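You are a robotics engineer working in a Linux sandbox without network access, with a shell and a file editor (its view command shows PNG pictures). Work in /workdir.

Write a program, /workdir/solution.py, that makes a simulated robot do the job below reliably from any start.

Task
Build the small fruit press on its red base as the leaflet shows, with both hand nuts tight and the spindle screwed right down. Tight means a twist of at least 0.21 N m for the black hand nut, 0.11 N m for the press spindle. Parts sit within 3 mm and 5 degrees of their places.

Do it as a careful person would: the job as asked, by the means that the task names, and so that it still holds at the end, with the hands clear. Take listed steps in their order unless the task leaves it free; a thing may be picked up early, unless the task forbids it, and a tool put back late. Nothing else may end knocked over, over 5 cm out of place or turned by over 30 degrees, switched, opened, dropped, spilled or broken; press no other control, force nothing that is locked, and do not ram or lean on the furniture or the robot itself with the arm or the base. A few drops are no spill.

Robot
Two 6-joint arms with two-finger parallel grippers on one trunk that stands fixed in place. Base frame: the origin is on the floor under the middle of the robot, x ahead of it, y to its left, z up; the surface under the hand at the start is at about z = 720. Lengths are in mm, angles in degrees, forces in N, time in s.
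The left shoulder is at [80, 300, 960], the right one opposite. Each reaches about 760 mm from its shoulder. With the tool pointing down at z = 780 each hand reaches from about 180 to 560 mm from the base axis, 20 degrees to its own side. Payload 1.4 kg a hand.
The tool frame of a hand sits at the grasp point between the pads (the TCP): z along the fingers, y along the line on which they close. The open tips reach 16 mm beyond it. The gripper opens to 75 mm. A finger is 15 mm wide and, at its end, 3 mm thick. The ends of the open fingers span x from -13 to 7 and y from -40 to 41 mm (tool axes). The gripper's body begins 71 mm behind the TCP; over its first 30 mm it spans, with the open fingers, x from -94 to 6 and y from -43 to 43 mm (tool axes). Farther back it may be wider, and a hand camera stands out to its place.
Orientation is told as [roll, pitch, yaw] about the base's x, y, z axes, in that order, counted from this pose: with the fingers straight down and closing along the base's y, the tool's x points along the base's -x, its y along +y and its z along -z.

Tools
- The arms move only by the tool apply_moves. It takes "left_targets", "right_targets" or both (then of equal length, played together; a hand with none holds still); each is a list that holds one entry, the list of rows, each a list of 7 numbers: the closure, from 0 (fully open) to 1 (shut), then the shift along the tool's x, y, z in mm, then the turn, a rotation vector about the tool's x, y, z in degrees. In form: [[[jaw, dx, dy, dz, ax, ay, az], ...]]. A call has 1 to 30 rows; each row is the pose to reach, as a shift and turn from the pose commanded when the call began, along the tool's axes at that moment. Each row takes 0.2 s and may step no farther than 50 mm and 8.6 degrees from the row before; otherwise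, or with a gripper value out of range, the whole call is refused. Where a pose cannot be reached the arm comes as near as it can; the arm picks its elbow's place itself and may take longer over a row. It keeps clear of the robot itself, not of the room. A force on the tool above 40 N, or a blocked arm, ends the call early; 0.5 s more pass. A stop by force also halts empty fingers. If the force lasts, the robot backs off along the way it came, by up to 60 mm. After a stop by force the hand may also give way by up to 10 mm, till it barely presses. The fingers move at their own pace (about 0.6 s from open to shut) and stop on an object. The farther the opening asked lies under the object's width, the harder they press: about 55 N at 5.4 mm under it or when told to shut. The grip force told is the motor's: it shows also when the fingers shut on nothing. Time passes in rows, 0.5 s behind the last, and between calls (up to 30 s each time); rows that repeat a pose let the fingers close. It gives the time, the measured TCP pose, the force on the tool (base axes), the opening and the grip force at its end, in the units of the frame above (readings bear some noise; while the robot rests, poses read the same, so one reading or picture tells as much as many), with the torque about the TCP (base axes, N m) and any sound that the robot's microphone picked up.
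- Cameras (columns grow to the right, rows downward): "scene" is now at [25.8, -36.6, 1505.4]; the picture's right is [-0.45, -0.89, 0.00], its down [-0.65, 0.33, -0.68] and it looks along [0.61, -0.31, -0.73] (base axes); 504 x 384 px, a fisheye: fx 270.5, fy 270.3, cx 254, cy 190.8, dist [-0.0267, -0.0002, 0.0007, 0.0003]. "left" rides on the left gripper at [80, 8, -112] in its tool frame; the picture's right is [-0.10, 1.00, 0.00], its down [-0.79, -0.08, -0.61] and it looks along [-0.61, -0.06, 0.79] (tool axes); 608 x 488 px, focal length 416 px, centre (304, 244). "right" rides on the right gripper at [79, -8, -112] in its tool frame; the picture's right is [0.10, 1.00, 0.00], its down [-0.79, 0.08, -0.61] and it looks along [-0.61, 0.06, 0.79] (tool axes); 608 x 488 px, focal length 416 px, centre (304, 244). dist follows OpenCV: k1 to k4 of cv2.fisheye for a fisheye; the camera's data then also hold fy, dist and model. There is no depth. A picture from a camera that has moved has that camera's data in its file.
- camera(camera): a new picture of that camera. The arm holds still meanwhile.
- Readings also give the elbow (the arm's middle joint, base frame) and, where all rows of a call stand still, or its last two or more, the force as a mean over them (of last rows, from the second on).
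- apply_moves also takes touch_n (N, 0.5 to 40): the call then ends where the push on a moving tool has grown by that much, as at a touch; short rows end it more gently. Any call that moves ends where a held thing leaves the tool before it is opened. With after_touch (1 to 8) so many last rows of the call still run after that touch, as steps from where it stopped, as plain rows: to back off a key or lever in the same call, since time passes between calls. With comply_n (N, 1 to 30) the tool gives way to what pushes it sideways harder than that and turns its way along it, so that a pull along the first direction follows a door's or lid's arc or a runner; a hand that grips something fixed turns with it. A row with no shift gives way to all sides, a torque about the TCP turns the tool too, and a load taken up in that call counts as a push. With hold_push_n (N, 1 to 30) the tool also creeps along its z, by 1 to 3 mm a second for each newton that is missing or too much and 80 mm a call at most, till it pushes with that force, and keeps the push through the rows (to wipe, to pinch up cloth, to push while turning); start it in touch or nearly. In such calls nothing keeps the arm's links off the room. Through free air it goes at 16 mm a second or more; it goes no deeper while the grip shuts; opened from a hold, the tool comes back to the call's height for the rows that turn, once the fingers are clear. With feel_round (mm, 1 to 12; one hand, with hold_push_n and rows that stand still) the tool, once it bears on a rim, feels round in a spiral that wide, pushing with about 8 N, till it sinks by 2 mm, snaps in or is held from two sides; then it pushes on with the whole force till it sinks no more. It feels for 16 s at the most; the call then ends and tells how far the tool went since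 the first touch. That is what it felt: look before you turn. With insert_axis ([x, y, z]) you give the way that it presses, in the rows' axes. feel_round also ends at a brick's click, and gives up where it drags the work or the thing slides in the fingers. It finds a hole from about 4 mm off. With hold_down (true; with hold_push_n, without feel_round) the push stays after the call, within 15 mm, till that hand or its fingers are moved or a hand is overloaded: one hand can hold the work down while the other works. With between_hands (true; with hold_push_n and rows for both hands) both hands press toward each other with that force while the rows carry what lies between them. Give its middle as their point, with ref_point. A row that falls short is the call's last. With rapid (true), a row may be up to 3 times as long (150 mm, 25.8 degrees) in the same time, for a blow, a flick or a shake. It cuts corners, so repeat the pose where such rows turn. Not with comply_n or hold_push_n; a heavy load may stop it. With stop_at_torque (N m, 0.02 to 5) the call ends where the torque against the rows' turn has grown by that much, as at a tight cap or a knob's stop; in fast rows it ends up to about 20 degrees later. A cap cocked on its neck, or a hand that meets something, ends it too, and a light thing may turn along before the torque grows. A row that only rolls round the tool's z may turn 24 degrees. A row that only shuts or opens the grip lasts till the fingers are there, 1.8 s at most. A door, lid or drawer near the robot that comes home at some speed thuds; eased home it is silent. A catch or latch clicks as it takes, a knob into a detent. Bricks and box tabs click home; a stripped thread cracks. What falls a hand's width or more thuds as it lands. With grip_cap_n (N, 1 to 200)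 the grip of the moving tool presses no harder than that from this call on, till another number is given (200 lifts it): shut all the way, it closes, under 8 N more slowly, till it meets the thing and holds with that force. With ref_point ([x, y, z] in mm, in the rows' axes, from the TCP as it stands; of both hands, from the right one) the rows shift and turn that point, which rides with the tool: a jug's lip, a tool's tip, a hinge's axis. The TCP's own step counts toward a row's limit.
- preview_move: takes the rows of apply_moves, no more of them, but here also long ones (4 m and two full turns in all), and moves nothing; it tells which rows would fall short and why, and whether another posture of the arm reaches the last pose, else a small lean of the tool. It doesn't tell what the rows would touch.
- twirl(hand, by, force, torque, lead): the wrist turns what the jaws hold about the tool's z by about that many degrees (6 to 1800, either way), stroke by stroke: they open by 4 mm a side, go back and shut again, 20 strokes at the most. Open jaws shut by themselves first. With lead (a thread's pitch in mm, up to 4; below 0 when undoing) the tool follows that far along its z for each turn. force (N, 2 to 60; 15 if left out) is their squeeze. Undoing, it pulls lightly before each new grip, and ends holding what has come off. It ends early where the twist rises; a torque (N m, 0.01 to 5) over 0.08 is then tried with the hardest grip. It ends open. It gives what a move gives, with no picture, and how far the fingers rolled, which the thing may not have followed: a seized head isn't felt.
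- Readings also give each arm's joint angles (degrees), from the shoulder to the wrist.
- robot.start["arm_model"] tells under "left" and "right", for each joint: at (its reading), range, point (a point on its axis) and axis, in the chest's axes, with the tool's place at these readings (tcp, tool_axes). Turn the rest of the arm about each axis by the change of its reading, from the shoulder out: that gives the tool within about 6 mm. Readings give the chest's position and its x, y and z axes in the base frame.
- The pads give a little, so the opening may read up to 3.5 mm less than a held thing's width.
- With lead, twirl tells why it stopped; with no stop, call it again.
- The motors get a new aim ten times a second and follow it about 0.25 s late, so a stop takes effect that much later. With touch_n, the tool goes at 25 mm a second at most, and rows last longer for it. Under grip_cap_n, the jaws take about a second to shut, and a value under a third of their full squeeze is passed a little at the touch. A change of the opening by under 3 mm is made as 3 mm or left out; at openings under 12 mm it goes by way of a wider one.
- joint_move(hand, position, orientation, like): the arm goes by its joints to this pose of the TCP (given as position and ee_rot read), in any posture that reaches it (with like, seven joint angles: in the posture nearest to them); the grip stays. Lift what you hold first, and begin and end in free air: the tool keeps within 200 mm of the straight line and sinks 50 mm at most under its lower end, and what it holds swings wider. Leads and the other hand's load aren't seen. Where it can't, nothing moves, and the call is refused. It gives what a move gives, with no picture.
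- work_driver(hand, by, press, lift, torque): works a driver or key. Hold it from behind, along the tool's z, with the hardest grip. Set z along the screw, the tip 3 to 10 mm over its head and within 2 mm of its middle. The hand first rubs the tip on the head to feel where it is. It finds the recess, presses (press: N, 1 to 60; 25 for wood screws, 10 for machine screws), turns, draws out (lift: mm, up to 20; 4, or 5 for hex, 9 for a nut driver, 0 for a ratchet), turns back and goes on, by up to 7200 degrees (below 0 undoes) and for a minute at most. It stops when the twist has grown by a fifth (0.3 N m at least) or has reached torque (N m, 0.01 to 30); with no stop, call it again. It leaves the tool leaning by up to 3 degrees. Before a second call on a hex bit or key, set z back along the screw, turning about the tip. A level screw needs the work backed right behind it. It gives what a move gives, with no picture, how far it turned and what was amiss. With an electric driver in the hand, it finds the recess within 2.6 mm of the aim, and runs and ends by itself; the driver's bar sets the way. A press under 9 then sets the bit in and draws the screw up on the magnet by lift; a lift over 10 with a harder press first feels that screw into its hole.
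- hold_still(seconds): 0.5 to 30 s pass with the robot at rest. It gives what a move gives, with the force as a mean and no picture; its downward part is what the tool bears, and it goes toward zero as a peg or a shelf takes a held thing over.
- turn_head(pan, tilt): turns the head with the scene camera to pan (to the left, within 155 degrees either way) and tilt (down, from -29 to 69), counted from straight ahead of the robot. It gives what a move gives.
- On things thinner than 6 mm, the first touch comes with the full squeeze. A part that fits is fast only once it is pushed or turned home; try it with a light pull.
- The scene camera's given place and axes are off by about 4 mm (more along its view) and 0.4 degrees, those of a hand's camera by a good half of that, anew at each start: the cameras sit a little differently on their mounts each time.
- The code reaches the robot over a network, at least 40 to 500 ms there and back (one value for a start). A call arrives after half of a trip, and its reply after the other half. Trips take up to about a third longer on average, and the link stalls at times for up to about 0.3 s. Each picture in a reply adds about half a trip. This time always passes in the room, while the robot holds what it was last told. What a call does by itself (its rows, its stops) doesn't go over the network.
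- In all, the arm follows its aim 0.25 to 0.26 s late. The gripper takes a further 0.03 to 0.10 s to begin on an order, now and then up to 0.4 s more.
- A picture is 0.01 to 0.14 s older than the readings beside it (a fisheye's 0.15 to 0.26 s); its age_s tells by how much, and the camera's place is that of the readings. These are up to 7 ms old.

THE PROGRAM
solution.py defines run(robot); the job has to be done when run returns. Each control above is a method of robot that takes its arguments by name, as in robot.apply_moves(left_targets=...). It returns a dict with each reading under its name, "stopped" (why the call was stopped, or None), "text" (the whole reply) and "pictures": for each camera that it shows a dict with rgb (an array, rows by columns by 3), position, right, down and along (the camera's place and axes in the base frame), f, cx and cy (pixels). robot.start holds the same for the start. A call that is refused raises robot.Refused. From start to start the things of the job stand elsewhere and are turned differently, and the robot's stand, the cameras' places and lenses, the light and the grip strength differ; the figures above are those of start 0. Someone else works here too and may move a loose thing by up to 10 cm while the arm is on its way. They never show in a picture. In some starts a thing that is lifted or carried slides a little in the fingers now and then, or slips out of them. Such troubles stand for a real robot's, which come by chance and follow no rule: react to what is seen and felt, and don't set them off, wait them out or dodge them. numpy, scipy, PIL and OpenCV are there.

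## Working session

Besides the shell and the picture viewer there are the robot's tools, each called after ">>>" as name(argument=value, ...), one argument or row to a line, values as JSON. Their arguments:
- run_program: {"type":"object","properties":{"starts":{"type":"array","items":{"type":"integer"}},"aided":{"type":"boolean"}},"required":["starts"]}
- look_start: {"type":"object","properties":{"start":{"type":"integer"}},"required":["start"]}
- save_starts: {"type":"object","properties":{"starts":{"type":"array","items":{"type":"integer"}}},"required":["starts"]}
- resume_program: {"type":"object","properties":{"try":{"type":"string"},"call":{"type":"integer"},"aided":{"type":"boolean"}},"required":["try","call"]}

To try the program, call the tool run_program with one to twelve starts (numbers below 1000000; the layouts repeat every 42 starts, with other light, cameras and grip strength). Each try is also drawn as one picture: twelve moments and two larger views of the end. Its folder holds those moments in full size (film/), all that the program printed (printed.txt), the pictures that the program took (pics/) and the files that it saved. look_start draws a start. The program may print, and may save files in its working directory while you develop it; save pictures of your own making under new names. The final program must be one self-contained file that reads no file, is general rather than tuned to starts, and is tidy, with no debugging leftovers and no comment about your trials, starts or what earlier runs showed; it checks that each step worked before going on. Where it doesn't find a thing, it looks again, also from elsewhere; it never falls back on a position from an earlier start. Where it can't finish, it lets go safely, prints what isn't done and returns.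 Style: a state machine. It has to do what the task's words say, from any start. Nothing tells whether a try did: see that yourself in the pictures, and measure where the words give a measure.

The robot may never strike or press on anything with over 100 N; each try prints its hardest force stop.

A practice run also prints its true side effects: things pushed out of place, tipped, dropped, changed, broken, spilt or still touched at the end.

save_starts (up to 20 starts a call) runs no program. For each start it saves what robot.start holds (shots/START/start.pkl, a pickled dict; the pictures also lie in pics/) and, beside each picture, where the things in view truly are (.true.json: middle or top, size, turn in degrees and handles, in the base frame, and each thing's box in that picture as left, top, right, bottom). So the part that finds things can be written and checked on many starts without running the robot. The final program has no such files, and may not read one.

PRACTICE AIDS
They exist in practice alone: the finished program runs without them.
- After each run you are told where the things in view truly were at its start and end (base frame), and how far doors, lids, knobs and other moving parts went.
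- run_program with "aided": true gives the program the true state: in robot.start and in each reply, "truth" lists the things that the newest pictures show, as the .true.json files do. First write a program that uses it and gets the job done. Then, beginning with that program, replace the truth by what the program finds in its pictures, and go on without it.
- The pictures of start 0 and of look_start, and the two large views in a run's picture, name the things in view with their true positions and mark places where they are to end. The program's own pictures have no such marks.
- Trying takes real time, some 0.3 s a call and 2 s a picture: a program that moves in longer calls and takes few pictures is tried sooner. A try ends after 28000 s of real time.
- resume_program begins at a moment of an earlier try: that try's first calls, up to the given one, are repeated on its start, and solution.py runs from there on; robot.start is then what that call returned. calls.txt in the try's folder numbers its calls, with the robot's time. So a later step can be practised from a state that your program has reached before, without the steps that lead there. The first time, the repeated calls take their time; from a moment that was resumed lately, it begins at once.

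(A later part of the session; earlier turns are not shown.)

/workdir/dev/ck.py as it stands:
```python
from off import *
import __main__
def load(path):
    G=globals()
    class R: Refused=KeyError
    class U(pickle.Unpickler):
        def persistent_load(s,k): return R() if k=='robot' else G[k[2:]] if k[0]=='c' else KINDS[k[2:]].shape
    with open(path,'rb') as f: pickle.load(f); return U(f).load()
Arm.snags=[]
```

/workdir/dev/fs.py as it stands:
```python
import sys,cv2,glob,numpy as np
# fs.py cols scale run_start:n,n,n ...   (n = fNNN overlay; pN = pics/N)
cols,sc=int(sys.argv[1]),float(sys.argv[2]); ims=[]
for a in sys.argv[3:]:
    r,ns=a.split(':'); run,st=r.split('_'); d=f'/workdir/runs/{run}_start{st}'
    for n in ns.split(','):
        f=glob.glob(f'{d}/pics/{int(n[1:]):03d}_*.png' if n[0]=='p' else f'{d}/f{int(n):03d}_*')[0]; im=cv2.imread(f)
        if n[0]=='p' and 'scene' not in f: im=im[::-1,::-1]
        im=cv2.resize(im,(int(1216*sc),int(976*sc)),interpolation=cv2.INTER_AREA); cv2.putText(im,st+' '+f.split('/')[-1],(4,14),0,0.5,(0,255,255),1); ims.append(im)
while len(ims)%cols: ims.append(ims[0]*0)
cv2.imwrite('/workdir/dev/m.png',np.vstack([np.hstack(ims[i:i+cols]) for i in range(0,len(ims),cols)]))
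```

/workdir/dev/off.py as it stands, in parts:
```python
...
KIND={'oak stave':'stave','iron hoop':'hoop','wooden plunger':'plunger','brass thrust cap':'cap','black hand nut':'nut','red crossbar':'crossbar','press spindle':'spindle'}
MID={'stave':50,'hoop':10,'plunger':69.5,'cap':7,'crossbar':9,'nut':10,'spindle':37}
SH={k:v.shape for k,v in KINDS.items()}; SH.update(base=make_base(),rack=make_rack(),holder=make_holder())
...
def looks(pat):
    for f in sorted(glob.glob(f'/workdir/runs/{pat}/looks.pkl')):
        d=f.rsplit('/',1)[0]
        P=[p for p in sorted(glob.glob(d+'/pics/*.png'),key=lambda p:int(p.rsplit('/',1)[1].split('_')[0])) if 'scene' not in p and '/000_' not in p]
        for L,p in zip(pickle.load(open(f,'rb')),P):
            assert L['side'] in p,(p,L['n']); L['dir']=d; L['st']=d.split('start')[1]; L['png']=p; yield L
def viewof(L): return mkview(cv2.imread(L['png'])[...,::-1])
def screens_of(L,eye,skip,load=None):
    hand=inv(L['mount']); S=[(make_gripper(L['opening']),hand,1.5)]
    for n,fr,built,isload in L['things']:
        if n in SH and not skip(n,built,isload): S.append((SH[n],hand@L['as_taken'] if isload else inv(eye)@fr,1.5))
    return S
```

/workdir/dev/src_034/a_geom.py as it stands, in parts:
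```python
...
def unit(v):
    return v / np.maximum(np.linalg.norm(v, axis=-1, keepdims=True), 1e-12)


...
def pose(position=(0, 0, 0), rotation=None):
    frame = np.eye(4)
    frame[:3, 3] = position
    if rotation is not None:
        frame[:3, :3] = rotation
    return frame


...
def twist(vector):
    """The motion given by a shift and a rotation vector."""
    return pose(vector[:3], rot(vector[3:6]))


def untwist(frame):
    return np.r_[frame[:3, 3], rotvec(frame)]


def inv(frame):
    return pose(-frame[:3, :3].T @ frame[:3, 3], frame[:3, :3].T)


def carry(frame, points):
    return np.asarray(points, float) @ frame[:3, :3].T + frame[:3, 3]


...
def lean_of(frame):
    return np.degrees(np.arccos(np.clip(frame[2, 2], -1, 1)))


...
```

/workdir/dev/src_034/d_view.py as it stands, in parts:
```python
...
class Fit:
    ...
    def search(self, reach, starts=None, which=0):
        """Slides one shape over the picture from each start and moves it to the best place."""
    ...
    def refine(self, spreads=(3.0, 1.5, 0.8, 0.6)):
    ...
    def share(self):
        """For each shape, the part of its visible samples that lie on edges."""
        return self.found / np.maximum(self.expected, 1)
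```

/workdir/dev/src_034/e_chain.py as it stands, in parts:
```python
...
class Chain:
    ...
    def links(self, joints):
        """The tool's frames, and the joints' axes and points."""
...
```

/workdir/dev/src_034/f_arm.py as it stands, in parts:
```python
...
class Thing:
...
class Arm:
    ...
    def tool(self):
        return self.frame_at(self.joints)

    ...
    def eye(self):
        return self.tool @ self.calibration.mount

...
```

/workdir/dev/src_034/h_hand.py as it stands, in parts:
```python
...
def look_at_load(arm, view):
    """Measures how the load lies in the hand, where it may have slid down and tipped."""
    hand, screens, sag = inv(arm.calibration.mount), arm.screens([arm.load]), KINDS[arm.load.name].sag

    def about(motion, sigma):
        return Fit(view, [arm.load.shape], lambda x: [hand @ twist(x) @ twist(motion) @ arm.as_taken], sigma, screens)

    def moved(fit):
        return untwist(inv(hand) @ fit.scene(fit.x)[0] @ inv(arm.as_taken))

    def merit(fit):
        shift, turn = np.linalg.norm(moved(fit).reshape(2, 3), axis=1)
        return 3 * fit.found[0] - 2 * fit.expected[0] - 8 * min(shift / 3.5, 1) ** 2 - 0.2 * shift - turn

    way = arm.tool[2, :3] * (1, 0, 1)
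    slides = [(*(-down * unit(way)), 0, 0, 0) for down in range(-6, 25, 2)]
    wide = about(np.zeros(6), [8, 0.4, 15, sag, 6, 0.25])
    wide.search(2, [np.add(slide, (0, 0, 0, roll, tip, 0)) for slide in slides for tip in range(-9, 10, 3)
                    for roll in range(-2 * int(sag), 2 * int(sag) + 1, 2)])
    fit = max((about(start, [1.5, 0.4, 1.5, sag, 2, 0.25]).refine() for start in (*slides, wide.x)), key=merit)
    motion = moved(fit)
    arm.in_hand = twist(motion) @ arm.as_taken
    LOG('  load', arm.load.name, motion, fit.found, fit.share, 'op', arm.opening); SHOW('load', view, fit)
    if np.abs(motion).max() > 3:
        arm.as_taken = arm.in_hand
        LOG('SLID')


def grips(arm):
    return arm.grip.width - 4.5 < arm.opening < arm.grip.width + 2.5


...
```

```bash
cd /workdir; n=$(grep -n "MOVE nut" runs/034_start34/log.txt | head -1 | cut -d: -f1); sed -n "$n,+90p" runs/034_start34/log.txt | grep -v -E -- "-> f|stops so far|TEXT.*stopped|^[0-9]+ STOP|exam|route" | cut -c1-140 | sed 's/(the readings.*//'| head -64
```

```text
1123 MOVE nut left 20.91 (32, 25) [437.   240.56 726.16] 0.0 [479.77  45.48 913.  ] 140.0
1123 STATE fetch t 955.1 call 503
1136   fit nut [-0.31  1.3   0.34 -0.04  0.17  0.  ] [73] [0.91]
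1139   fit nut [ 1.07 -1.17 -0.12 -0.09  0.06  0.  ] [72] [0.87]
1140   grasp err [-0.51  0.35  0.34 -0.01 -0.06 -0.23]
1142   opening 29.7
1144 STATE bring t 978.6 call 513
1151   HELD [-0.09  1.23 -0.44] 1 est 0.66 op 29.7
1153   load nut [ 0.05  0.14  1.43 -0.04 -0.35  0.01] [51] [0.86] op 29.7
1154   base left [ 1.18  0.99  0.41 -0.13  0.03 -0.02] [16 48] [0.8  0.84]
1154   hover [ 1.9  -0.39 25.17 -0.5  -0.89 -0.17]
1154 STATE fit t 983.2 call 515
1164    creep [ 1.19 -1.56 11.33] [ 0.6 -2.   2.3]
1165    creep [ 1.36 -1.58 11.48] [ 1.1 -2.2  2.6]
1165   landed [0. 0.] [ 1.36 -1.58 11.48 -0.43 -0.13 -0.17] [ 1.1 -2.2  2.6]
1174    creep [-4.79 -2.83 12.27] [ 1.9 -1.8  0.3]
1176    creep [-4.58 -1.22 20.48] [-2.4  0.  -3.2]
1176   turned 9.12 pulled [-4.58 -1.22 20.48  0.74 -0.34  0.2 ] [-2.4  0.  -3.2]
1189   HELD [ 0.3  -0.08 -0.39] 11 est 0.15 op 29.0
1190   load nut [ -0.29   0.15   2.09  -0.1  -10.96   0.03] [47] [0.89] op 29.0
1190 SLID
1202    creep [ 1.66 -0.12  9.49] [-23.4  16.3  -4.8]
1204    creep [ 1.91 -1.14  9.97] [-4.7  2.7  0.3]
1206    creep [ 2.07 -1.04 10.74] [ 1.7 -2.2  4.1]
1206   landed [0. 0.] [ 2.07 -1.04 10.74 -0.55 -0.32 -1.35] [ 1.7 -2.2  4.1]
1215 TROUBLE the left arm was stopped: stopped in row 3 (left hand): the force on the tool passed its limit at 40 N 
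1215 STATE recover t 1030.6 call 542
1223 TROUBLE the left arm was stopped: stopped in row 19 (left hand): the force on the tool passed its limit at 40 N 
1223 STATE recover t 1038.1 call 545
1227 TROUBLE the left arm was stopped: stopped in row 3 (left hand): the force on the tool passed its limit at 51 N 
1227 STATE recover t 1041.7 call 548
1232 TROUBLE the left arm was stopped: stopped in row 3 (left hand): the force on the tool passed its limit at 42 N 
1232 STATE recover t 1045.6 call 551
1236    creep [ 2.03 -0.39 11.19] [-9.   4.  -7.5]
1238    creep [ 2.19  0.25 10.26] [-19.7  12.5  -8.8]
1239    creep [ 2.32 -0.73 10.88] [-8.3  6.7 -3. ]
1239 STATE let_go t 1052.5 call 556
1242 TROUBLE the left arm can't reach there
1242 STATE recover t 1055.0 call 558
1245 TROUBLE the left arm can't reach there
1245 STATE recover t 1058.7 call 561
1249 STATE screw_nut t 1064.2 call 565
1249 SCREW left 25 140.0
1253   base left [ 2.05  1.97  0.76  0.25 -0.21 -0.27] [ 58 153] [0.59 0.92]
1253   gauge nut [ 1.64 -0.1  -1.71  0.  ] [72] [0.87] h 9.07
```

```bash
cd /workdir; n=$(grep -n "MOVE nut" runs/034_start38/log.txt | sed -n 2p | cut -d: -f1); sed -n "$n,+70p" runs/034_start38/log.txt | grep -v -E -- "stops so far|TEXT.*stopped|^[0-9]+ STOP|exam" | cut -c1-140 | sed 's/(the readings.*//'| head -40; tail -42 runs/034_start38/log.txt | grep -v -- "-> f"| cut -c1-140
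```

```text
1494 MOVE nut right 16.87 (32, 45) [441.3  226.58 720.76] 0.0 [ 471.38 -167.3   913.  ] 140.0
1494 STATE fetch t 1353.2 call 640
1494   route 1 3.5 [14.24 45.  ]
1499   route 9 10.18 [45.   28.93]
1505   fit nut [-0.76  1.85  2.95  0.07  0.29  0.  ] [67] [0.76]
      -> f081
1509   fit nut [-0.12  0.36  0.53  0.03 -0.02 -0.  ] [18] [0.2]
      -> f082
1509 TROUBLE the nut is not where it was
1509 STATE recover t 1371.6 call 647
1510 STATE survey t 1375.0 call 649
1512   route 1 2.0 [-102.34   45.  ]
1513 TROUBLE the right arm was stopped: stopped in row 5 (right hand): the force on the tool passed its limit at 40 N 
1513 STATE recover t 1378.6 call 651
1518 STATE survey t 1385.3 call 655
1521   route 2 2.0 [-56.21  45.  ]
1523 TROUBLE the right arm was stopped: stopped in row 4 (right hand): the force on the tool passed its limit at 41 N 
1523 STATE recover t 1388.6 call 657
1530 TROUBLE the right arm was stopped: stopped in row 6 (right hand): the force on the tool passed its limit at 40 N 
1530 STATE recover t 1394.7 call 661
1535 TROUBLE the right arm was stopped: stopped in row 6 (right hand): the force on the tool passed its limit at 40 N 
1535 STATE recover t 1400.7 call 665
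1541 STATE survey t 1407.0 call 669
1544   route 4 1.81 [-41.73  45.  ]
1546 TROUBLE the right arm was stopped: stopped in row 4 (right hand): the force on the tool passed its limit at 52 N 
1546 STATE recover t 1410.4 call 671
1554 TROUBLE the right arm was stopped: stopped in row 5 (right hand): the force on the tool passed its limit at 42 N 
1554 STATE recover t 1416.4 call 675
1562 STATE survey t 1422.9 call 679
1712   TEXT 747 stops so far: 6, the hardest at 52 N
1717   TEXT 748 stops so far: 6, the hardest at 52 N
1719   TEXT 749 stops so far: 6, the hardest at 52 N
1720   HELD [0.38 1.42 0.6 ] 8 est 0.3 op 29.0
1721   load nut [ 0.1   0.62  2.36  0.06 -8.41 -0.09] [53] [0.91] op 29.0
1721 SLID
1725   TEXT 751 stops so far: 6, the hardest at 52 N
1725 TROUBLE the left arm can't reach there
1725 STATE recover t 1566.8 call 751
1725 CAP
1725 STATE give_up t 1566.8 call 751
1725   route 4 6.68 [20.74 33.12]
1733   TEXT 752 stops so far: 6, the hardest at 52 N
1734   HELD [-0.82 -0.32  0.75] 1 est 1.14 op 29.0
1736   load nut [ 0.06 -0.29 -0.21  0.17 -0.23 -0.09] [54] [0.93] op 29.0
1736   base left [0. 0. 0. 0. 0. 0.] [0 0] [0. 0.]
1736   hover [ -7.45  -0.31 102.02  -0.06   0.9    0.1 ]
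1739   TEXT 754 stops so far: 6, the hardest at 52 N
1740   TEXT 755 stops so far: 6, the hardest at 52 N
1745   TEXT 756 stops so far: 6, the hardest at 52 N
1746   HELD [-1.01 -0.15  0.55] 1 est 0.48 op 29.0
1747   load nut [-0.22 -0.11  0.19  0.12 -0.27 -0.07] [53] [0.91] op 29.0
1747   base left [0. 0. 0. 0. 0. 0.] [0 0] [0. 0.]
1747   hover [-1.53  0.09 15.97  0.29  0.37 -0.03]
1751   TEXT 758 stops so far: 6, the hardest at 52 N
1752   TEXT 759 stops so far: 6, the hardest at 52 N
1754   TEXT 760 stops so far: 6, the hardest at 52 N
1754    creep [-5.74  0.71 -0.27] [-0.5  0.1  2.6]
1756   TEXT 761 stops so far: 6, the hardest at 52 N
1756    creep [ 1.61 -0.39 -0.99] [-2.3  0.2  4.3]
1758   TEXT 762 stops so far: 6, the hardest at 52 N
1758    creep [ 2.59 -0.48 -0.59] [1.4 0.3 2.9]
1760   TEXT 763 stops so far: 6, the hardest at 52 N
1762   TEXT 764 stops so far: 6, the hardest at 52 N
1763   TEXT 765 stops so far: 6, the hardest at 52 N
1765   route 30 1.51 [20.58 45.  ]
1770   TEXT 766 stops so far: 6, the hardest at 52 N
1772   TEXT 767 stops so far: 6, the hardest at 52 N
1772 END 2 ['the nut is not where it was', 'the right arm was stopped: stopped in row 5 (right hand): the force on the tool passed its limit
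```

```bash
cd /workdir; python3 dev/fs.py 2 0.7 034_38:81,82; sed -n '645,660p' runs/034_start38/calls.txt | cut -c1-220; grep -h -A9 "STATE fit" runs/03[124]*/log.txt | grep -c landed; for f in runs/03[124]*/log.txt; do awk -v f=$(echo $f | cut -c6-16) '/MOVE/{p=$3" "$4" "$7" sw"$NF} /landed/&&p~/nut/{l=$0; sub(/.*landed/,"",l)} /turned/&&p~/nut/{t=$0; sub(/.*turned/,"",t); print f,p,l,"|",t}' $f; done | sed 's/  */ /g; s/\[ /[/g' | cut -c1-190
```

```text
645 1369.2 s camera
646 1371.6 s apply_moves
647 1372.0 s camera
648 1373.7 s apply_moves
649 1375.0 s apply_moves
650 1376.7 s apply_moves
651 1378.6 s apply_moves
652 1380.0 s apply_moves
653 1381.2 s apply_moves
654 1383.0 s apply_moves
655 1385.3 s apply_moves
656 1386.8 s apply_moves
657 1388.6 s apply_moves
658 1389.8 s apply_moves
659 1391.1 s apply_moves
660 1392.7 s apply_moves
43
031_start17 nut left 25 sw140.0 [0. 0.] [0.99 0.5 8.02 -0.1 -0.25 -0.5 ] [0.2 -1.4 1.6] | 6.67 pulled [-2.29 1.49 8.44 -0.39 0.4 -0.53] [0. 0.3 -2.3]
031_start17 nut left 50 sw80.0 [0. 0.] [1.31 -0.09 7.38 -0.01 -0.4 -0.18] [0.6 -0.6 -0.2] | 5.3 pulled [1.73 1.99 8.98 -0.12 -0.21 -0.28] [-0.7 0.3 -3.8]
032_start19 nut left 40 sw140.0 [0. 0.] [1.38 0.78 8.35 -0.07 -0.2 -0.7 ] [6.1 -6.7 5.6] | 7.16 pulled [1.06 0.76 8.35 0.04 0.03 -0.55] [-3.3 0.7 -3.7]
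032_start19 nut right 40 sw140.0 [0. 0.] [3.12 -7.62 10.61 -0.55 -0.42 0.05] [4.3 -0.9 3.9] | 8.29 pulled [-2.71 0.74 10.41 0.12 0.41 0.31] [1.8 1.2 -4.1]
032_start23 nut left 35 sw140.0 [0. 0.] [1.31 0.04 8.22 0.02 -0.35 -0.53] [-2. 1.4 1. ] | 6.61 pulled [0.28 1.31 8.71 -0.04 -0.22 -0.46] [-2.5 1.2 -3.6]
032_start23 nut left 50 sw60.0 [0. 0.] [-0.51 -1.11 8.78 -0.1 -0.49 -0.21] [1.5 -0.6 1.4] | 5.91 pulled [0.93 2.46 9.22 0.07 -0.07 -0.25] [-2.6 1.9 -6.2]
032_start24 nut left 25 sw140.0 [0. 0.] [1.65 1.23 8.59 0.1 -0.47 -0.5 ] [1.9 -1.9 2.5] | 6.85 pulled [-1.67 0.16 9.7 0.04 0.31 -0.53] [3.9 -0.9 -0.6]
032_start24 nut left 50 sw80.0 [0. 0.] [1.22 2.19 6.51 0.2 -0.11 0.26] [-0.9 0.1 0.6] | 4.39 pulled [-0.76 3.24 8.22 0.12 -0.21 0.19] [-3.4 0.6 -3.8]
032_start29 nut left 35 sw140.0 [0. 0.] [-0.34 0.98 9.25 -0.32 0.05 -0.19] [-2.1 1.1 1.3] | 6.81 pulled [-1.58 0.1 8.63 -0.11 0.2 -0.28] [-1.9 -0.1 -3.1]
032_start29 nut right 35 sw160.0 [0. 0.] [-1.21 0.92 8.69 -0.53 0.09 0.1 ] [2.3 0.3 2.9] | 6.59 pulled [1.35 0.18 8.54 -0.02 0.3 -0.98] [-2.4 -1.6 -7.7]
032_start30 nut left 35 sw140.0 [0. 0.] [1.75 -1.27 9.29 -0.61 -0.26 0.25] [1.3 -2.2 3.1] | 7.33 pulled [-0.84 1.56 9.69 -0.24 -0.2 -0.1 ] [3.7 -1.6 -0.2]
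032_start30 nut left 50 sw60.0 [0. 0.] [2.42 -0.56 8. -0.09 -0.08 0.19] [-0.3 -2.3 5.2] | 6.26 pulled [1.82 0.88 9.57 -0.16 0.19 -0.35] [-2.2 1.5 -4.3]
034_start31 nut right 35) sw150.0 [0. 0.] [0.21 -0.59 9.29 -0.29 -0.12 0. ] [-1.8 -0.7 3. ] | 8.85 pulled [1.03 3.24 17.81 0.82 -0.67 0.04] [0.5 0.5 -0.6]
034_start31 nut right 35) sw150.0 [0. 0.] [0.27 -0.99 7.43 -0.34 0.04 0.18] [1.1 0.9 3.8] | 6.42 pulled [2.35 1.27 7.9 -0.56 -0.3 0.15] [-0.6 0. -6. ]
034_start31 nut left 35) sw120.0 [0. 0.] [-0.46 1.9 8.49 0.05 -0.3 -0.13] [2.4 -1.2 1.9] | 8.01 pulled [-1.42 1.09 9. -0.14 0.65 0.21] [1.9 -2.2 -1.4]
034_start32 nut left 40) sw140.0 [0. 0.] [0.02 1.1 8.09 0.02 -0.25 -0.43] [4.5 -3.4 5.7] | 6.68 pulled [-1.81 0.03 8.33 0.16 0.02 -0.13] [4.4 -1.9 0.4]
034_start32 nut right 35) sw150.0 [0. 0.] [1.02 -1.09 7.57 -0.14 -0.18 -0.05] [-0.2 -0.7 3.9] | 6.55 pulled [2.15 1.7 8.35 -0.23 -0.03 0.05] [0. -0.4 -4.7]
034_start33 nut left 35) sw140.0 [0. 0.] [0.31 -0.52 8.08 0.26 -0.23 -0.28] [-2.3 1.9 0.4] | 6.95 pulled [-0.89 0.71 9.1 0.02 0.33 -0.3 ] [-4.4 1.4 -4.9]
034_start33 nut left 50) sw70.0 [0. 0.] [2.41 0.94 7.6 0.14 -0.23 -0.13] [-0.6 0. 2.8] | 5.94 pulled [0.35 3.06 9.33 -0.08 0.12 -0.47] [-3.6 2.4 -4.4]
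034_start34 nut left 25) sw140.0 [0. 0.] [1.36 -1.58 11.48 -0.43 -0.13 -0.17] [1.1 -2.2 2.6] | 9.12 pulled [-4.58 -1.22 20.48 0.74 -0.34 0.2 ] [-2.4 0. -3.2]
034_start34 nut left 50) sw80.0 [0. 0.] [0.57 0.45 6.74 0.21 -0.33 -0.03] [2.3 -2. 0.5] | 4.14 pulled [1.1 3.06 8.82 0.41 0.24 -0.34] [8.8 -7.4 1.2]
034_start35 nut left 30) sw140.0 [0. 0.] [1.71 0.54 8.62 -0.01 -0.44 -0.31] [2.3 -1.7 4. ] | 6.68 pulled [-1.57 0.76 8.73 -0.16 0.12 -0.58] [-3.5 -0.5 -4.1]
034_start35 nut left 50) sw80.0 [0. 0.] [1.4 -2.33 9.68 -0.38 -0.36 -0.04] [4.8 -7.7 3. ] | 5.6 pulled [-0.24 2.33 8.15 -0.01 -0.02 0.04] [-11.5 7.6 -6.6]
034_start36 nut left 35) sw140.0 [0. 0.] [-0.98 -0.21 8.14 -0.44 -0.15 0.02] [-0.4 0.2 1.5] | 6.25 pulled [-1.03 0.72 7.49 -0.04 0.28 -0.12] [-2.5 0.7 -4.7]
034_start36 nut left 50) sw60.0 [0. 0.] [0.16 -0.8 7.73 -0.17 -0.66 0.03] [1.4 -2.1 3.7] | 5.62 pulled [1.01 2.32 9.22 -0. -0.01 0.21] [6.8 -6.5 -2.8]
034_start38 nut left 30) sw140.0 [0. 0.] [0.55 0.25 8.57 -0.16 -0.29 -0.23] [2.7 -2.1 2.9] | 7.0 pulled [-2.19 0.41 8.59 -0.22 0.49 -0.51] [-10.4 3.9 -7.4]
034_start38 nut left 50) sw80.0 [0. 0.] [-0.03 -0.18 8.72 -0.18 -0.07 0.02] [-0.9 0.5 1.6] | 6.68 pulled [5.59 10.59 27.94 1.98 -2.44 -0.25] [7.6 -5.5 2.7]
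034_start38 nut left 50) sw80.0 [0. 0.] [0.07 -1.34 5.89 -0.25 -0.31 0.11] [0.9 -0.6 1. ] | 3.07 pulled [4.4 6.82 19.01 1.42 -1.85 -0.19] [1.7 -2.3 0. ]
034_start38 nut left 50) sw80.0 [-0.6 -0.8] [-1.07 -2.02 10.17 -0.03 -0.39 0.02] [1.4 -2. 3.6] | 7.11 pulled [1.88 1.14 14.07 0.9 -0.79 -0.14] [-0.4 0.2 -1. ]
```

View /workdir/dev/m.png

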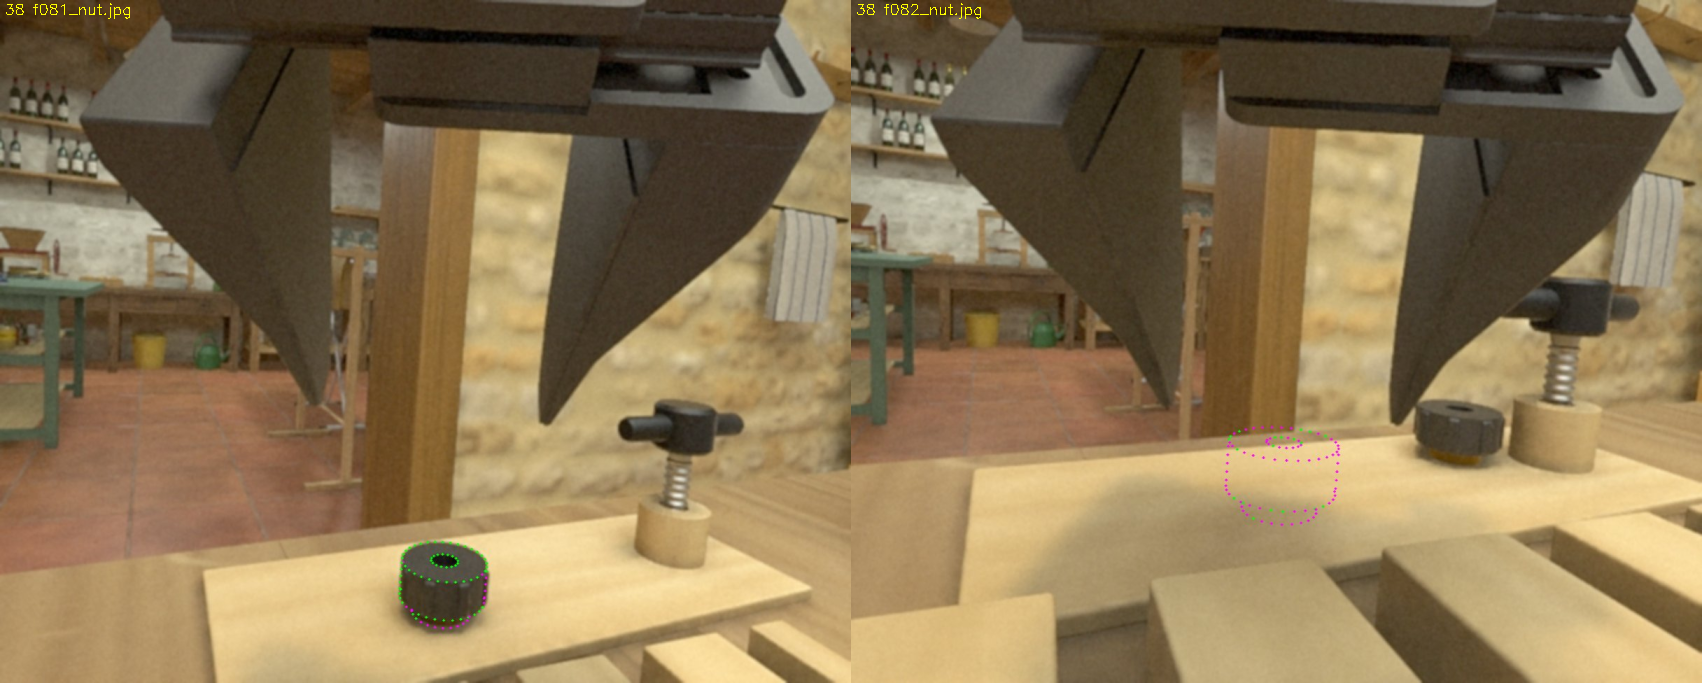

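```bash
cd /workdir; n=$(grep -n "MOVE nut" runs/034_start38/log.txt | sed -n 3p | cut -d: -f1); sed -n "$n,+100p" runs/034_start38/log.txt | grep -v -E -- "stops so far|TEXT.*stopped|^[0-9]+ STOP|exam|route|-> f" | cut -c1-120 | head -36; echo; n=$(grep -n "MOVE stave" runs/034_start37/log.txt | sed -n 6p | cut -d: -f1); sed -n "$n,\$p" runs/034_start37/log.txt | grep -v -E -- "stops so far|TEXT.*stopped|^[0-9]+ STOP|exam|route|  base|  rack|  find|creep" | sed 's/(the readings.*//; s/; the comm.*//' | cut -c1-125 | head -90
```

```text
1606 MOVE nut left 11.26 (32, 50) [529.26 250.7  726.56] 0.0 [ 471.38 -167.3   913.  ] 80.0
1606 STATE fetch t 1468.2 call 700
1612   fit nut [ 2.96 -0.6  -0.52 -0.11 -0.06 -0.  ] [76] [0.84]
1615   fit nut [ 0.37 -0.67 -0.27  0.03 -0.14 -0.  ] [79] [0.89]
1616   grasp err [ 0.85 -0.56 -0.35  0.29  0.04  0.04]
1618   opening 30.7
1621 STATE bring t 1487.9 call 708
1631   HELD [-3.06  3.43 -0.21] 0 est 0.16 op 30.7
1633   load nut [-0.38  0.03 -0.59 -0.04 -0.05  0.03] [49] [0.8] op 30.7
1633   base left [-0.48 -0.77  0.52  0.03 -0.02  0.04] [ 6 49] [0.6  0.83]
1633   hover [ 2.29 -1.6  29.99 -0.05  0.07 -0.04]
1633 STATE fit t 1494.7 call 711
1641    creep [ 2.38 -2.58  9.24] [ 5.3 -7.5  2.9]
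1643    creep [-0.03 -0.18  8.72] [-0.9  0.5  1.6]
1643   landed [0. 0.] [-0.03 -0.18  8.72 -0.18 -0.07  0.02] [-0.9  0.5  1.6]
1649    creep [ 5.59 10.59 27.94] [ 7.6 -5.5  2.7]
1649   turned 6.68 pulled [ 5.59 10.59 27.94  1.98 -2.44 -0.25] [ 7.6 -5.5  2.7]
1662   HELD [0.66 1.91 1.5 ] 12 est 0.43 op 28.7
1664   load nut [ 1.72 -0.06  1.    0.03  0.32 -0.02] [47] [0.77] op 28.7
1669    creep [-0.45 -0.87  5.62] [-0.6  3.   0.3]
1671    creep [ 0.07 -1.34  5.89] [ 0.9 -0.6  1. ]
1671   landed [0. 0.] [ 0.07 -1.34  5.89 -0.25 -0.31  0.11] [ 0.9 -0.6  1. ]
1677    creep [ 4.4   6.82 19.01] [ 1.7 -2.3  0. ]
1677   turned 3.07 pulled [ 4.4   6.82 19.01  1.42 -1.85 -0.19] [ 1.7 -2.3  0. ]
1687   HELD [1.3  1.13 4.67] 10 est 0.53 op 28.7
1688   load nut [-2.56  0.08 -3.54  0.05  2.1  -0.05] [44] [0.77] op 28.7
1688 SLID
1698    creep [-0.57 -1.4  10.15] [ 0.9 -0.7  3.1]
1700    creep [-0.47 -1.22 10.17] [ 1.4 -2.   3.6]
1700   landed [-0.6 -0.8] [-1.07 -2.02 10.17 -0.03 -0.39  0.02] [ 1.4 -2.   3.6]
1708    creep [ 1.88  1.14 14.07] [-0.4  0.2 -1. ]
1708   turned 7.11 pulled [ 1.88  1.14 14.07  0.9  -0.79 -0.14] [-0.4  0.2 -1. ]
1720   HELD [0.38 1.42 0.6 ] 8 est 0.3 op 29.0
1721   load nut [ 0.1   0.62  2.36  0.06 -8.41 -0.09] [53] [0.91] op 29.0
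1721 SLID
1725 TROUBLE the left arm can't reach there

515 MOVE stave right -2.3 (31, 30) [ 558.62 -233.56  728.  ] 0.0 [536.27 -58.86 746.  ] 0.0
515 STATE fetch t 401.5 call 225
520   fit stave [-0.59  0.76 -1.2   0.01  0.05  0.18] [52] [1.]
      -> f026
522   fit stave [ 0.75 -0.95 -0.42  0.06  0.07 -0.11] [48] [1.]
      -> f027
523   grasp err [-0.28  0.34 -0.22 -0.07  0.13 -0.21]
524   opening 30.1
527 STATE bring t 415.5 call 233
531   HELD [-2.52 -0.3   0.78] 1 est 1.23 op 30.1
532   load stave [-0.02 -0.13 -0.23  0.21 -0.17 -0.07] [66] [0.97] op 30.1
      -> f028
532   hover [  4.7    2.27 130.45   0.29  -1.29  -0.06]
536 TROUBLE the right arm can't reach there
536 STATE recover t 422.6 call 238
538 STATE regrip t 424.6 call 240
538 REGRIP
545   HELD [-3.28  0.91 -0.42] 0 est 0.22 op 30.1
546   load stave [-0.15 -0.17 -0.09  0.13  0.2  -0.05] [53] [0.96] op 30.1
      -> f029
547   hover [-1.76  1.77 53.82 -0.1   0.44  0.08]
554   HELD [-0.4  -0.88  2.5 ] 0 est 0.3 op 30.1
556   load stave [-0.35 -0.11  0.17  0.08  0.55 -0.03] [36] [0.97] op 30.1
      -> f030
556   hover [ 0.37 -0.41 19.63 -0.27  0.33  0.07]
568 STATE choose t 449.9 call 257
570 MOVE stave right -5.17 (31, 30) [369.84 128.87 728.  ] 0.0 [536.27 -58.86 746.  ] 0.0
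570 STATE fetch t 449.9 call 257
573   fit stave [-0.82 -0.19  0.2  -0.04  0.13 -0.54] [90] [1.]
      -> f031
575   fit stave [ 0.68  0.05 -0.72 -0.01  0.05  0.05] [72] [0.99]
      -> f032
578   grasp err [-0.79  0.7   1.17 -0.08 -0.08  0.17]
579   opening 30.1
581 TROUBLE the right arm was stopped: stopped in row 7 (right hand): the held thing left the tool
581 STATE recover t 464.2 call 268
583 STATE survey t 466.2 call 270
712 STOCK missing [] [('sta', 369, 128, 728, 1), ('sta', 455, 135, 728, 0), ('sta', 540, 143, 728, 0), ('sta', 514, -232, 728
712 STATE choose t 533.4 call 306
738 MOVE stave right 4.38 (31, 75) [369.88 128.29 745.3 ] 8.51 False 0
738 STATE fetch t 533.4 call 306
763   fit stave [ 2.41 -0.92  0.95 -0.11 -0.48  0.11] [24] [0.92]
      -> f033
765   fit stave [ 0.09  0.5   0.33 -0.59 -0.44 -0.08] [30] [0.97]
      -> f034
767   grasp err [-0.71  0.87  0.52 -0.09  0.01  0.05]
769   opening 30.1
773 STATE hand_over t 584.0 call 317
774   HELD [ 4.94 -0.63 -0.01] 1 est 8.22 op 30.1
775   load stave [17.95 -0.13  5.33  0.01  1.66 -0.04] [39] [0.8] op 30.1
      -> f035
775 SLID
776 MEET right -10.93 (31, 25, array([363.99, -39.39, 975.35]), np.float64(134.6267126469233))
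786   HELD [ 0.24 -7.39  4.02] 23 est 32.21 op 30.1
787   load stave [ 1.25 -0.05  0.21 -0.02  0.84 -0.01] [46] [0.9] op 30.1
      -> f036
798   fit stave [-6.   -0.68 -0.84 -0.39  1.15 -0.03] [54] [0.74]
      -> f037
802   fit stave [-0.17 -0.36  2.08 -0.15  0.76  0.37] [59] [0.66]
      -> f038
804   grasp err [ 0.81 -0.12  0.57  0.28 -0.11 -0.02]
805   opening 30.1
809   TEXT 330 heard: thud
818 STATE bring t 614.8 call 333
823   HELD [ 0.12 -0.64 20.1 ] 9 est 0.56 op 30.1
824   load stave [ 0.72  0.01  1.31 -0.01  1.05 -0.  ] [35] [0.52] op 30.1
      -> f039
824   hover [ -2.41  -0.19 122.71   0.29   1.45  -0.26]
833   HELD [-0.11 -1.39 20.29] 7 est 0.1 op 30.1
835   load stave [ 2.64 -0.01  4.91  0.1  -0.11 -0.03] [48] [0.7] op 30.1
      -> f040
835 SLID
835   hover [ 1.31 -0.19 32.36 -0.01 -1.19 -0.12]
835 STATE fit t 624.2 call 339
838   start [ 0.72 -6.92 30.63 -5.19 -0.07 -0.1 ]
842   rock 0 [-30.1   25.63  -5.09  -0.73   3.26   1.41] [ 1.5 -0.7 -0.5]
849   HELD [ 0.67  0.55 24.63] 8 est 0.01 op 30.1
850   load stave [-2.39  0.02 -5.64 -0.02 -0.26 -0.  ] [44] [0.66] op 30.1
      -> f041
850 SLID
854   start [-0.55  4.93 30.73  4.78 -0.07  0.04]
858   rock 1 [-27.3  -19.4   -6.2    1.3    2.66  -1.31] [ 0.6 -1.  -0.7]
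864   HELD [ 0.73 -0.28 18.52] 8 est 0.1 op 30.1
865   load stave [ 0.68  0.02  1.65  0.06  0.19 -0.05] [46] [0.69] op 30.1
      -> f042
868   start [ 2.21 -4.49 30.43 -4.71 -0.02  0.19]
871   rock 2 [-27.2   25.55  -7.52  -1.16   3.2    1.09] [ 0.9 -1.3  0.1]
878   HELD [ 0.26 -0.68 19.61] 8 est 0.11 op 30.1
880   load stave [ 0.15 -0.03 -0.04 -0.23  0.01  0.09] [48] [0.72] op 30.1
      -> f043
```

```bash
cd /workdir/dev; cat > q2.py <<'E'
from ck import *
np.set_printoptions(precision=1,suppress=True,linewidth=200)
job=load(f'/workdir/runs/034_start38/s2.pkl'); ch=job.arms[0].chain
print(ch.points,ch.axes,ch.rest)
for j3 in (4,8,12,16,20,24,27,30,36,42,50,60):
    q=ch.rest.copy(); q[2]=j3; p=ch.links(q)[2][0]; a=ch.links(q)[1][0]
    d=p[3]-p[1]; d-=a[1]*(d@a[1]); print(j3,j3-23,round(np.linalg.norm(d),1),end=' | ')
E
python3 q2.py
```

```text
[[  60.   300.1  919.1]
 [  77.7  309.3  960. ]
 [ 102.5  322.3 1222.5]
 [ 322.5  437.2 1267.3]
 [ 358.1  455.9 1193.7]
 [ 323.   438.4 1158. ]] [[ 0.   0.  -1. ]
 [-0.5  0.9  0. ]
 [-0.5  0.9  0. ]
 [-0.5  0.9  0. ]
 [ 0.9  0.5  0. ]
 [ 0.  -0.   1. ]] [-27.6   6.1  87.5  85.9  91.2 -27.5]
4 -19 514.3 | 8 -15 515.5 | 12 -11 516.1 | 16 -7 516.1 | 20 -3 515.4 | 24 1 514.2 | 27 4 512.8 | 30 7 511.0 | 36 13 506.5 | 42 19 500.6 | 50 27 490.7 | 60 37 474.8 | 
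```

```bash
cd /workdir/dev; grep -l look_at_load *.py; cat off.py core.py | cut -c1-220; cat $(grep -l look_at_load y*.py | tail -1) | cut -c1-260; ls ../runs/034_start38/pics | tail -5
```

```text
e5.py
e6.py
e7.py
z4.py
from core import *
import json
def SHOW(*a): pass
KIND={'oak stave':'stave','iron hoop':'hoop','wooden plunger':'plunger','brass thrust cap':'cap','black hand nut':'nut','red crossbar':'crossbar','press spindle':'spindle'}
MID={'stave':50,'hoop':10,'plunger':69.5,'cap':7,'crossbar':9,'nut':10,'spindle':37}
SH={k:v.shape for k,v in KINDS.items()}; SH.update(base=make_base(),rack=make_rack(),holder=make_holder())
def pic(d,n,side):
    f=f'{d}/pics/{n:03d}_{side}'; j=json.load(open(f+'.json')); rgb=cv2.imread(f+'.png')[...,::-1]
    return rgb,j
def looks(pat):
    for f in sorted(glob.glob(f'/workdir/runs/{pat}/looks.pkl')):
        d=f.rsplit('/',1)[0]
        P=[p for p in sorted(glob.glob(d+'/pics/*.png'),key=lambda p:int(p.rsplit('/',1)[1].split('_')[0])) if 'scene' not in p and '/000_' not in p]
        for L,p in zip(pickle.load(open(f,'rb')),P):
            assert L['side'] in p,(p,L['n']); L['dir']=d; L['st']=d.split('start')[1]; L['png']=p; yield L
def viewof(L): return mkview(cv2.imread(L['png'])[...,::-1])
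def screens_of(L,eye,skip,load=None):
    hand=inv(L['mount']); S=[(make_gripper(L['opening']),hand,1.5)]
    for n,fr,built,isload in L['things']:
        if n in SH and not skip(n,built,isload): S.append((SH[n],hand@L['as_taken'] if isload else inv(eye)@fr,1.5))
    return S
import sys,glob,pickle; sys.path.insert(0,'/workdir/dev')
for _f in sorted(glob.glob('/workdir/src/*.py')): exec(compile(open(_f).read(),_f,'exec'))
exec(open('/workdir/dev/parts_p.py').read())
np.set_printoptions(precision=2,suppress=True,linewidth=200)
def LOG(*a): pass
def mkview(rgb):
    return View(dict(rgb=rgb,f=415.7,cx=304,cy=244,position=(0,0,0),right=X,down=Y,along=Z))
def draw(view,traces,sc=2,g=0.7):
    im=cv2.resize((255*(view.rgb[...,::-1]/255).clip(0,1)**g).astype('u1'),None,fx=sc,fy=sc,interpolation=cv2.INTER_CUBIC)
    for t in traces:
        t.scan(3); pl,w=t.match(np.zeros(len(t.points)),0.7)
        for p,ww in zip(t.pixels,w): cv2.circle(im,tuple(np.round(((p+0.5)*sc-0.5)*8).astype(int)),8,(0,255,0) if ww>0.3 else (255,0,255),-1,cv2.LINE_AA,3)
    return im[::-1,::-1].copy() if view.bend is None else im
def crop(view,traces,sc=3,size=150,g=0.7):
    im=draw(view,traces,sc,g); p=np.vstack([t.pixels for t in traces]); c=(p.min(0)+p.max(0))/2 if len(p) else np.array([300,240])
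    if view.bend is None: c=np.array([view.width,view.height])-c
    return cv2.getRectSubPix(im,(int(size*sc),int(size*sc)),tuple(map(float,c*sc)))
def sheet(ims,cols,name='/workdir/dev/m.png'):
    ims=list(ims)
    while len(ims)%cols: ims.append(ims[0]*0)
    cv2.imwrite(name,np.vstack([np.hstack(ims[i:i+cols]) for i in range(0,len(ims),cols)]))
810_left.png
814_left.json
814_left.png
818_left.json
818_left.png
```

```bash
cd /workdir/dev; cat > q3.py <<'E'
# look_at_load against truth: q3.py kinds pattern [perturb]
from off import *
import core,time
class Mock:
    def __init__(s,L):
        s.L=L; s.calibration=s; s.mount=L['mount']; s.tool=L['tool']; s.opening=L['opening']; s.as_taken=s.in_hand=L['as_taken']
        s.load=Thing(L['load'],SH[L['load']],np.eye(4))
    def screens(s,ig): return screens_of(s.L,s.tool@s.mount,lambda n,b,l:l)
core.SHOW=lambda *a:0
info=[]
core.LOG=lambda *a: info.append(a)
def est(L,v,prior=None):
    m=Mock(L)
    if prior is not None: m.as_taken=prior
    look_at_load(m,v); return m.in_hand,[a for a in info if a[0]=='  load'][-1]
if __name__=='__main__':
  kinds=sys.argv[1].split(','); dice=np.random.default_rng(1); R={}; t0=time.time(); k=0
  for L in looks(sys.argv[2]):
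    if L['load'] not in kinds: continue
    k+=1
    if L['load']=='stave' and len(sys.argv)>3 and k%4: continue
    v=viewof(L); h,lg=est(L,v); name=L['load']
    base=[t[1] for t in L['things'] if t[0]=='base'][0]; off=np.r_[(475,-58)-base[:2,3],0]
    T=[t for t in L['truth'] if KIND.get(t['name'])==name]; c=carry(L['tool']@h,Z*MID[name])+off
    if len(sys.argv)>3:
        if lg[4][0]<0.7: continue
        way=unit(L['tool'][2,:3]*(1,0,1)); s=dice.uniform(-1,1)*(20 if name in('stave','plunger') else 5); tip=dice.uniform(-15,15)
        prior=pose(s*way)@pose(9*Z)@twist((0,0,0,0,tip,0))@pose(-9*Z)@h
        h2,l2=est(L,v,prior); e=untwist(h2@inv(h)); bad=np.linalg.norm(e[:3])>2.5 or np.linalg.norm(e[3:])>3
        R.setdefault(name,[]).append(bad)
        if bad and len(sys.argv)>4: print(L['dir'][-12:],L['f'],name,'s %.0f tip %.0f'%(s,tip),e,lg[3],lg[4],l2[3],l2[4])
    elif T:
        t=min(T,key=lambda t:np.linalg.norm(t['centre']-c)); d=t['centre']-c; dt=min(t['tilt'],180-t['tilt'])-lean_of(L['tool']@h)
        bad=np.linalg.norm(d)>6 or abs(dt)>3; R.setdefault(name,[]).append(bad)
        if bad: print(L['dir'][-12:],L['f'],name,d.round(),'tilt',t['tilt'],'est %.0f'%lean_of(L['tool']@h),lg[2].round(),lg[3],lg[4])
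  print({n:(sum(b),len(b)) for n,b in R.items()},int(time.time()-t0),'s')
E
(python3 q3.py nut,cap,spindle,hoop,plunger,crossbar '03[24]*' > a1.txt 2>&1 & python3 q3.py stave '034*' > a2.txt 2>&1; wait); cat a1.txt a2.txt | cut -c1-150
```

```text
/034_start32 64 plunger [-2. -0. -0.] tilt 106 est 106 [ 2. -0.  0. -0.  1. -0.] [64] [0.97]
/034_start38 86 nut [1. 2. 4.] tilt 12 est 1 [ 2. -0.  1.  0.  0. -0.] [47] [0.77]
/034_start38 87 nut [ 2.  1. -1.] tilt 10 est 2 [-3.  0. -4.  0.  2. -0.] [44] [0.77]
{'hoop': (np.int64(0), 30), 'plunger': (np.int64(1), 28), 'cap': (np.int64(0), 27), 'crossbar': (np.int64(0), 15), 'nut': (np.int64(2), 33)} 330 s
/034_start33 13 stave [ 4.  1. -0.] tilt 0 est 4 [ 0.  0. -1.  0. -4.  0.] [66] [0.99]
/034_start33 14 stave [ 4.  1. -2.] tilt 4 est 0 [ 1.  0. -1.  0. -1. -0.] [64] [0.96]
/034_start33 31 stave [-1.  2. -3.] tilt 0 est 5 [-1. -0. -1.  0. -5.  0.] [67] [0.92]
/034_start33 32 stave [0. 4. 0.] tilt 6 est 2 [1. 0. 2. 0. 2. 0.] [50] [0.86]
/034_start34 13 stave [-4.  4. -2.] tilt 2 est 2 [ 0.  0. -0. -0. -0.  0.] [57] [1.]
/034_start37 35 stave [-8. -1.  1.] tilt 1 est 10 [18. -0.  5.  0.  2. -0.] [39] [0.8]
/034_start37 36 stave [ 0. -7.  5.] tilt 23 est 33 [ 1. -0.  0. -0.  1. -0.] [46] [0.9]
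/034_start37 39 stave [ 1. -1. 22.] tilt 9 est 2 [ 1.  0.  1. -0.  1. -0.] [35] [0.52]
/034_start37 40 stave [-1. -1. 24.] tilt 7 est 1 [ 3. -0.  5.  0. -0. -0.] [48] [0.7]
/034_start37 41 stave [ 1.  1. 18.] tilt 8 est 0 [-2.  0. -6. -0. -0. -0.] [44] [0.66]
/034_start37 42 stave [ 1. -0. 20.] tilt 8 est 0 [ 1.  0.  2.  0.  0. -0.] [46] [0.69]
/034_start37 43 stave [ 0. -1. 18.] tilt 8 est 0 [ 0. -0. -0. -0.  0.  0.] [48] [0.72]
/034_start37 44 stave [ 1. -0. 16.] tilt 9 est 1 [-1. -0. -2. -0.  1.  0.] [44] [0.68]
/034_start37 45 stave [ 2. -1. 18.] tilt 8 est 2 [-0.  0.  1.  0.  3. -0.] [48] [0.72]
/034_start37 46 stave [-1.  0. 14.] tilt 6 est 3 [-2.  0. -4. -0. -0.  0.] [45] [0.71]
{'stave': (np.int64(15), 167)} 182 s
```

```bash
cd /workdir; python3 - <<'E'
s=open('src/h_hand.py').read()
a=s.index("    def merit(fit):\n        shift, turn"); b=s.index("    motion = moved(fit)\n")
s=s[:a]+'''    def merit(fit):
        shift, turn = np.linalg.norm(moved(fit).reshape(2, 3), axis=1)
        return 3 * fit.found[0] - 2 * fit.expected[0] - 10 * min((shift / 3.5) ** 2 + turn / 5, 1) - 0.2 * shift - 0.3 * turn

    def slide(down, tip=0, roll=0):
        return untwist(pose(9 * Z - down * unit(arm.tool[2, :3] * (1, 0, 1))) @ twist((0, 0, 0, roll, tip, 0)) @ pose(-9 * Z))

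    def likeliest(downs, tips):
        wide = about(np.zeros(6), [8, 0.4, 15, sag, 6, 0.25])
        rolls = range(-2 * int(sag), 2 * int(sag) + 1, 3)
        wide.search(4, [slide(*start) for start in itertools.product(downs, tips, rolls)])
        return wide.x

    def best(starts):
        return max((about(start, [1.5, 0.4, 1.5, sag, 2, 0.25]).refine() for start in starts), key=merit)

    fit = best([slide(down) for down in range(-6, 25, 2)] + [likeliest(range(-6, 25, 4), range(-9, 10, 3))])
    if fit.share[0] < 0.9:
        cells = itertools.product(np.arange(-24, 23, 4).reshape(4, 3) + 2, np.arange(-18, 19, 3.3).reshape(3, 4))
        fit = max(fit, best(likeliest(*cell) for cell in cells), key=merit)
'''+s[b:]
open('src/h_hand.py','w').write(s)
E
cd dev; (timeout 560 python3 q3.py nut,spindle '034*' > a1.txt 2>&1 & timeout 560 python3 q3.py stave '034_start3[3478]' > a2.txt 2>&1; wait); cat a1.txt a2.txt | cut -c1-150
```

```text
/034_start38 86 nut [ 1.  2. -0.] tilt 12 est 9 [-4. -0. -1.  0.  8. -0.] [42] [0.95]
{'nut': (np.int64(1), 23)} 85 s
/034_start33 13 stave [ 4.  1. -0.] tilt 0 est 4 [ 0.  0. -2.  0. -4.  0.] [66] [0.99]
/034_start33 14 stave [ 4.  1. -1.] tilt 4 est 0 [ 0.  0. -1.  0. -0. -0.] [63] [0.94]
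/034_start33 32 stave [ 0.  2. -2.] tilt 6 est 1 [-0.  0.  0.  0. -0.  0.] [49] [0.82]
/034_start34 13 stave [-4.  4. -2.] tilt 2 est 2 [ 0.  0. -0. -0. -0.  0.] [57] [1.]
/034_start37 35 stave [-8. -1.  1.] tilt 1 est 10 [18. -0.  5.  0.  2. -0.] [39] [0.8]
/034_start37 36 stave [ 0. -7.  5.] tilt 23 est 33 [ 1. -0.  0. -0.  1. -0.] [46] [0.9]
/034_start37 39 stave [ 1. -1.  5.] tilt 9 est 2 [ -7.   0. -13.   0.   2.  -0.] [41] [0.69]
/034_start37 40 stave [ 6. -6. -2.] tilt 7 est 10 [-10.  -0. -18.   0.  11.  -0.] [47] [0.76]
/034_start37 41 stave [ 2. -0.  4.] tilt 8 est 1 [ -9.   0. -19.  -0.   1.   0.] [48] [0.79]
/034_start37 44 stave [ 1. -0.  4.] tilt 9 est 2 [ -7.  -0. -13.  -0.   2.   0.] [48] [0.81]
{'stave': (np.int64(10), 87)} 93 s
```

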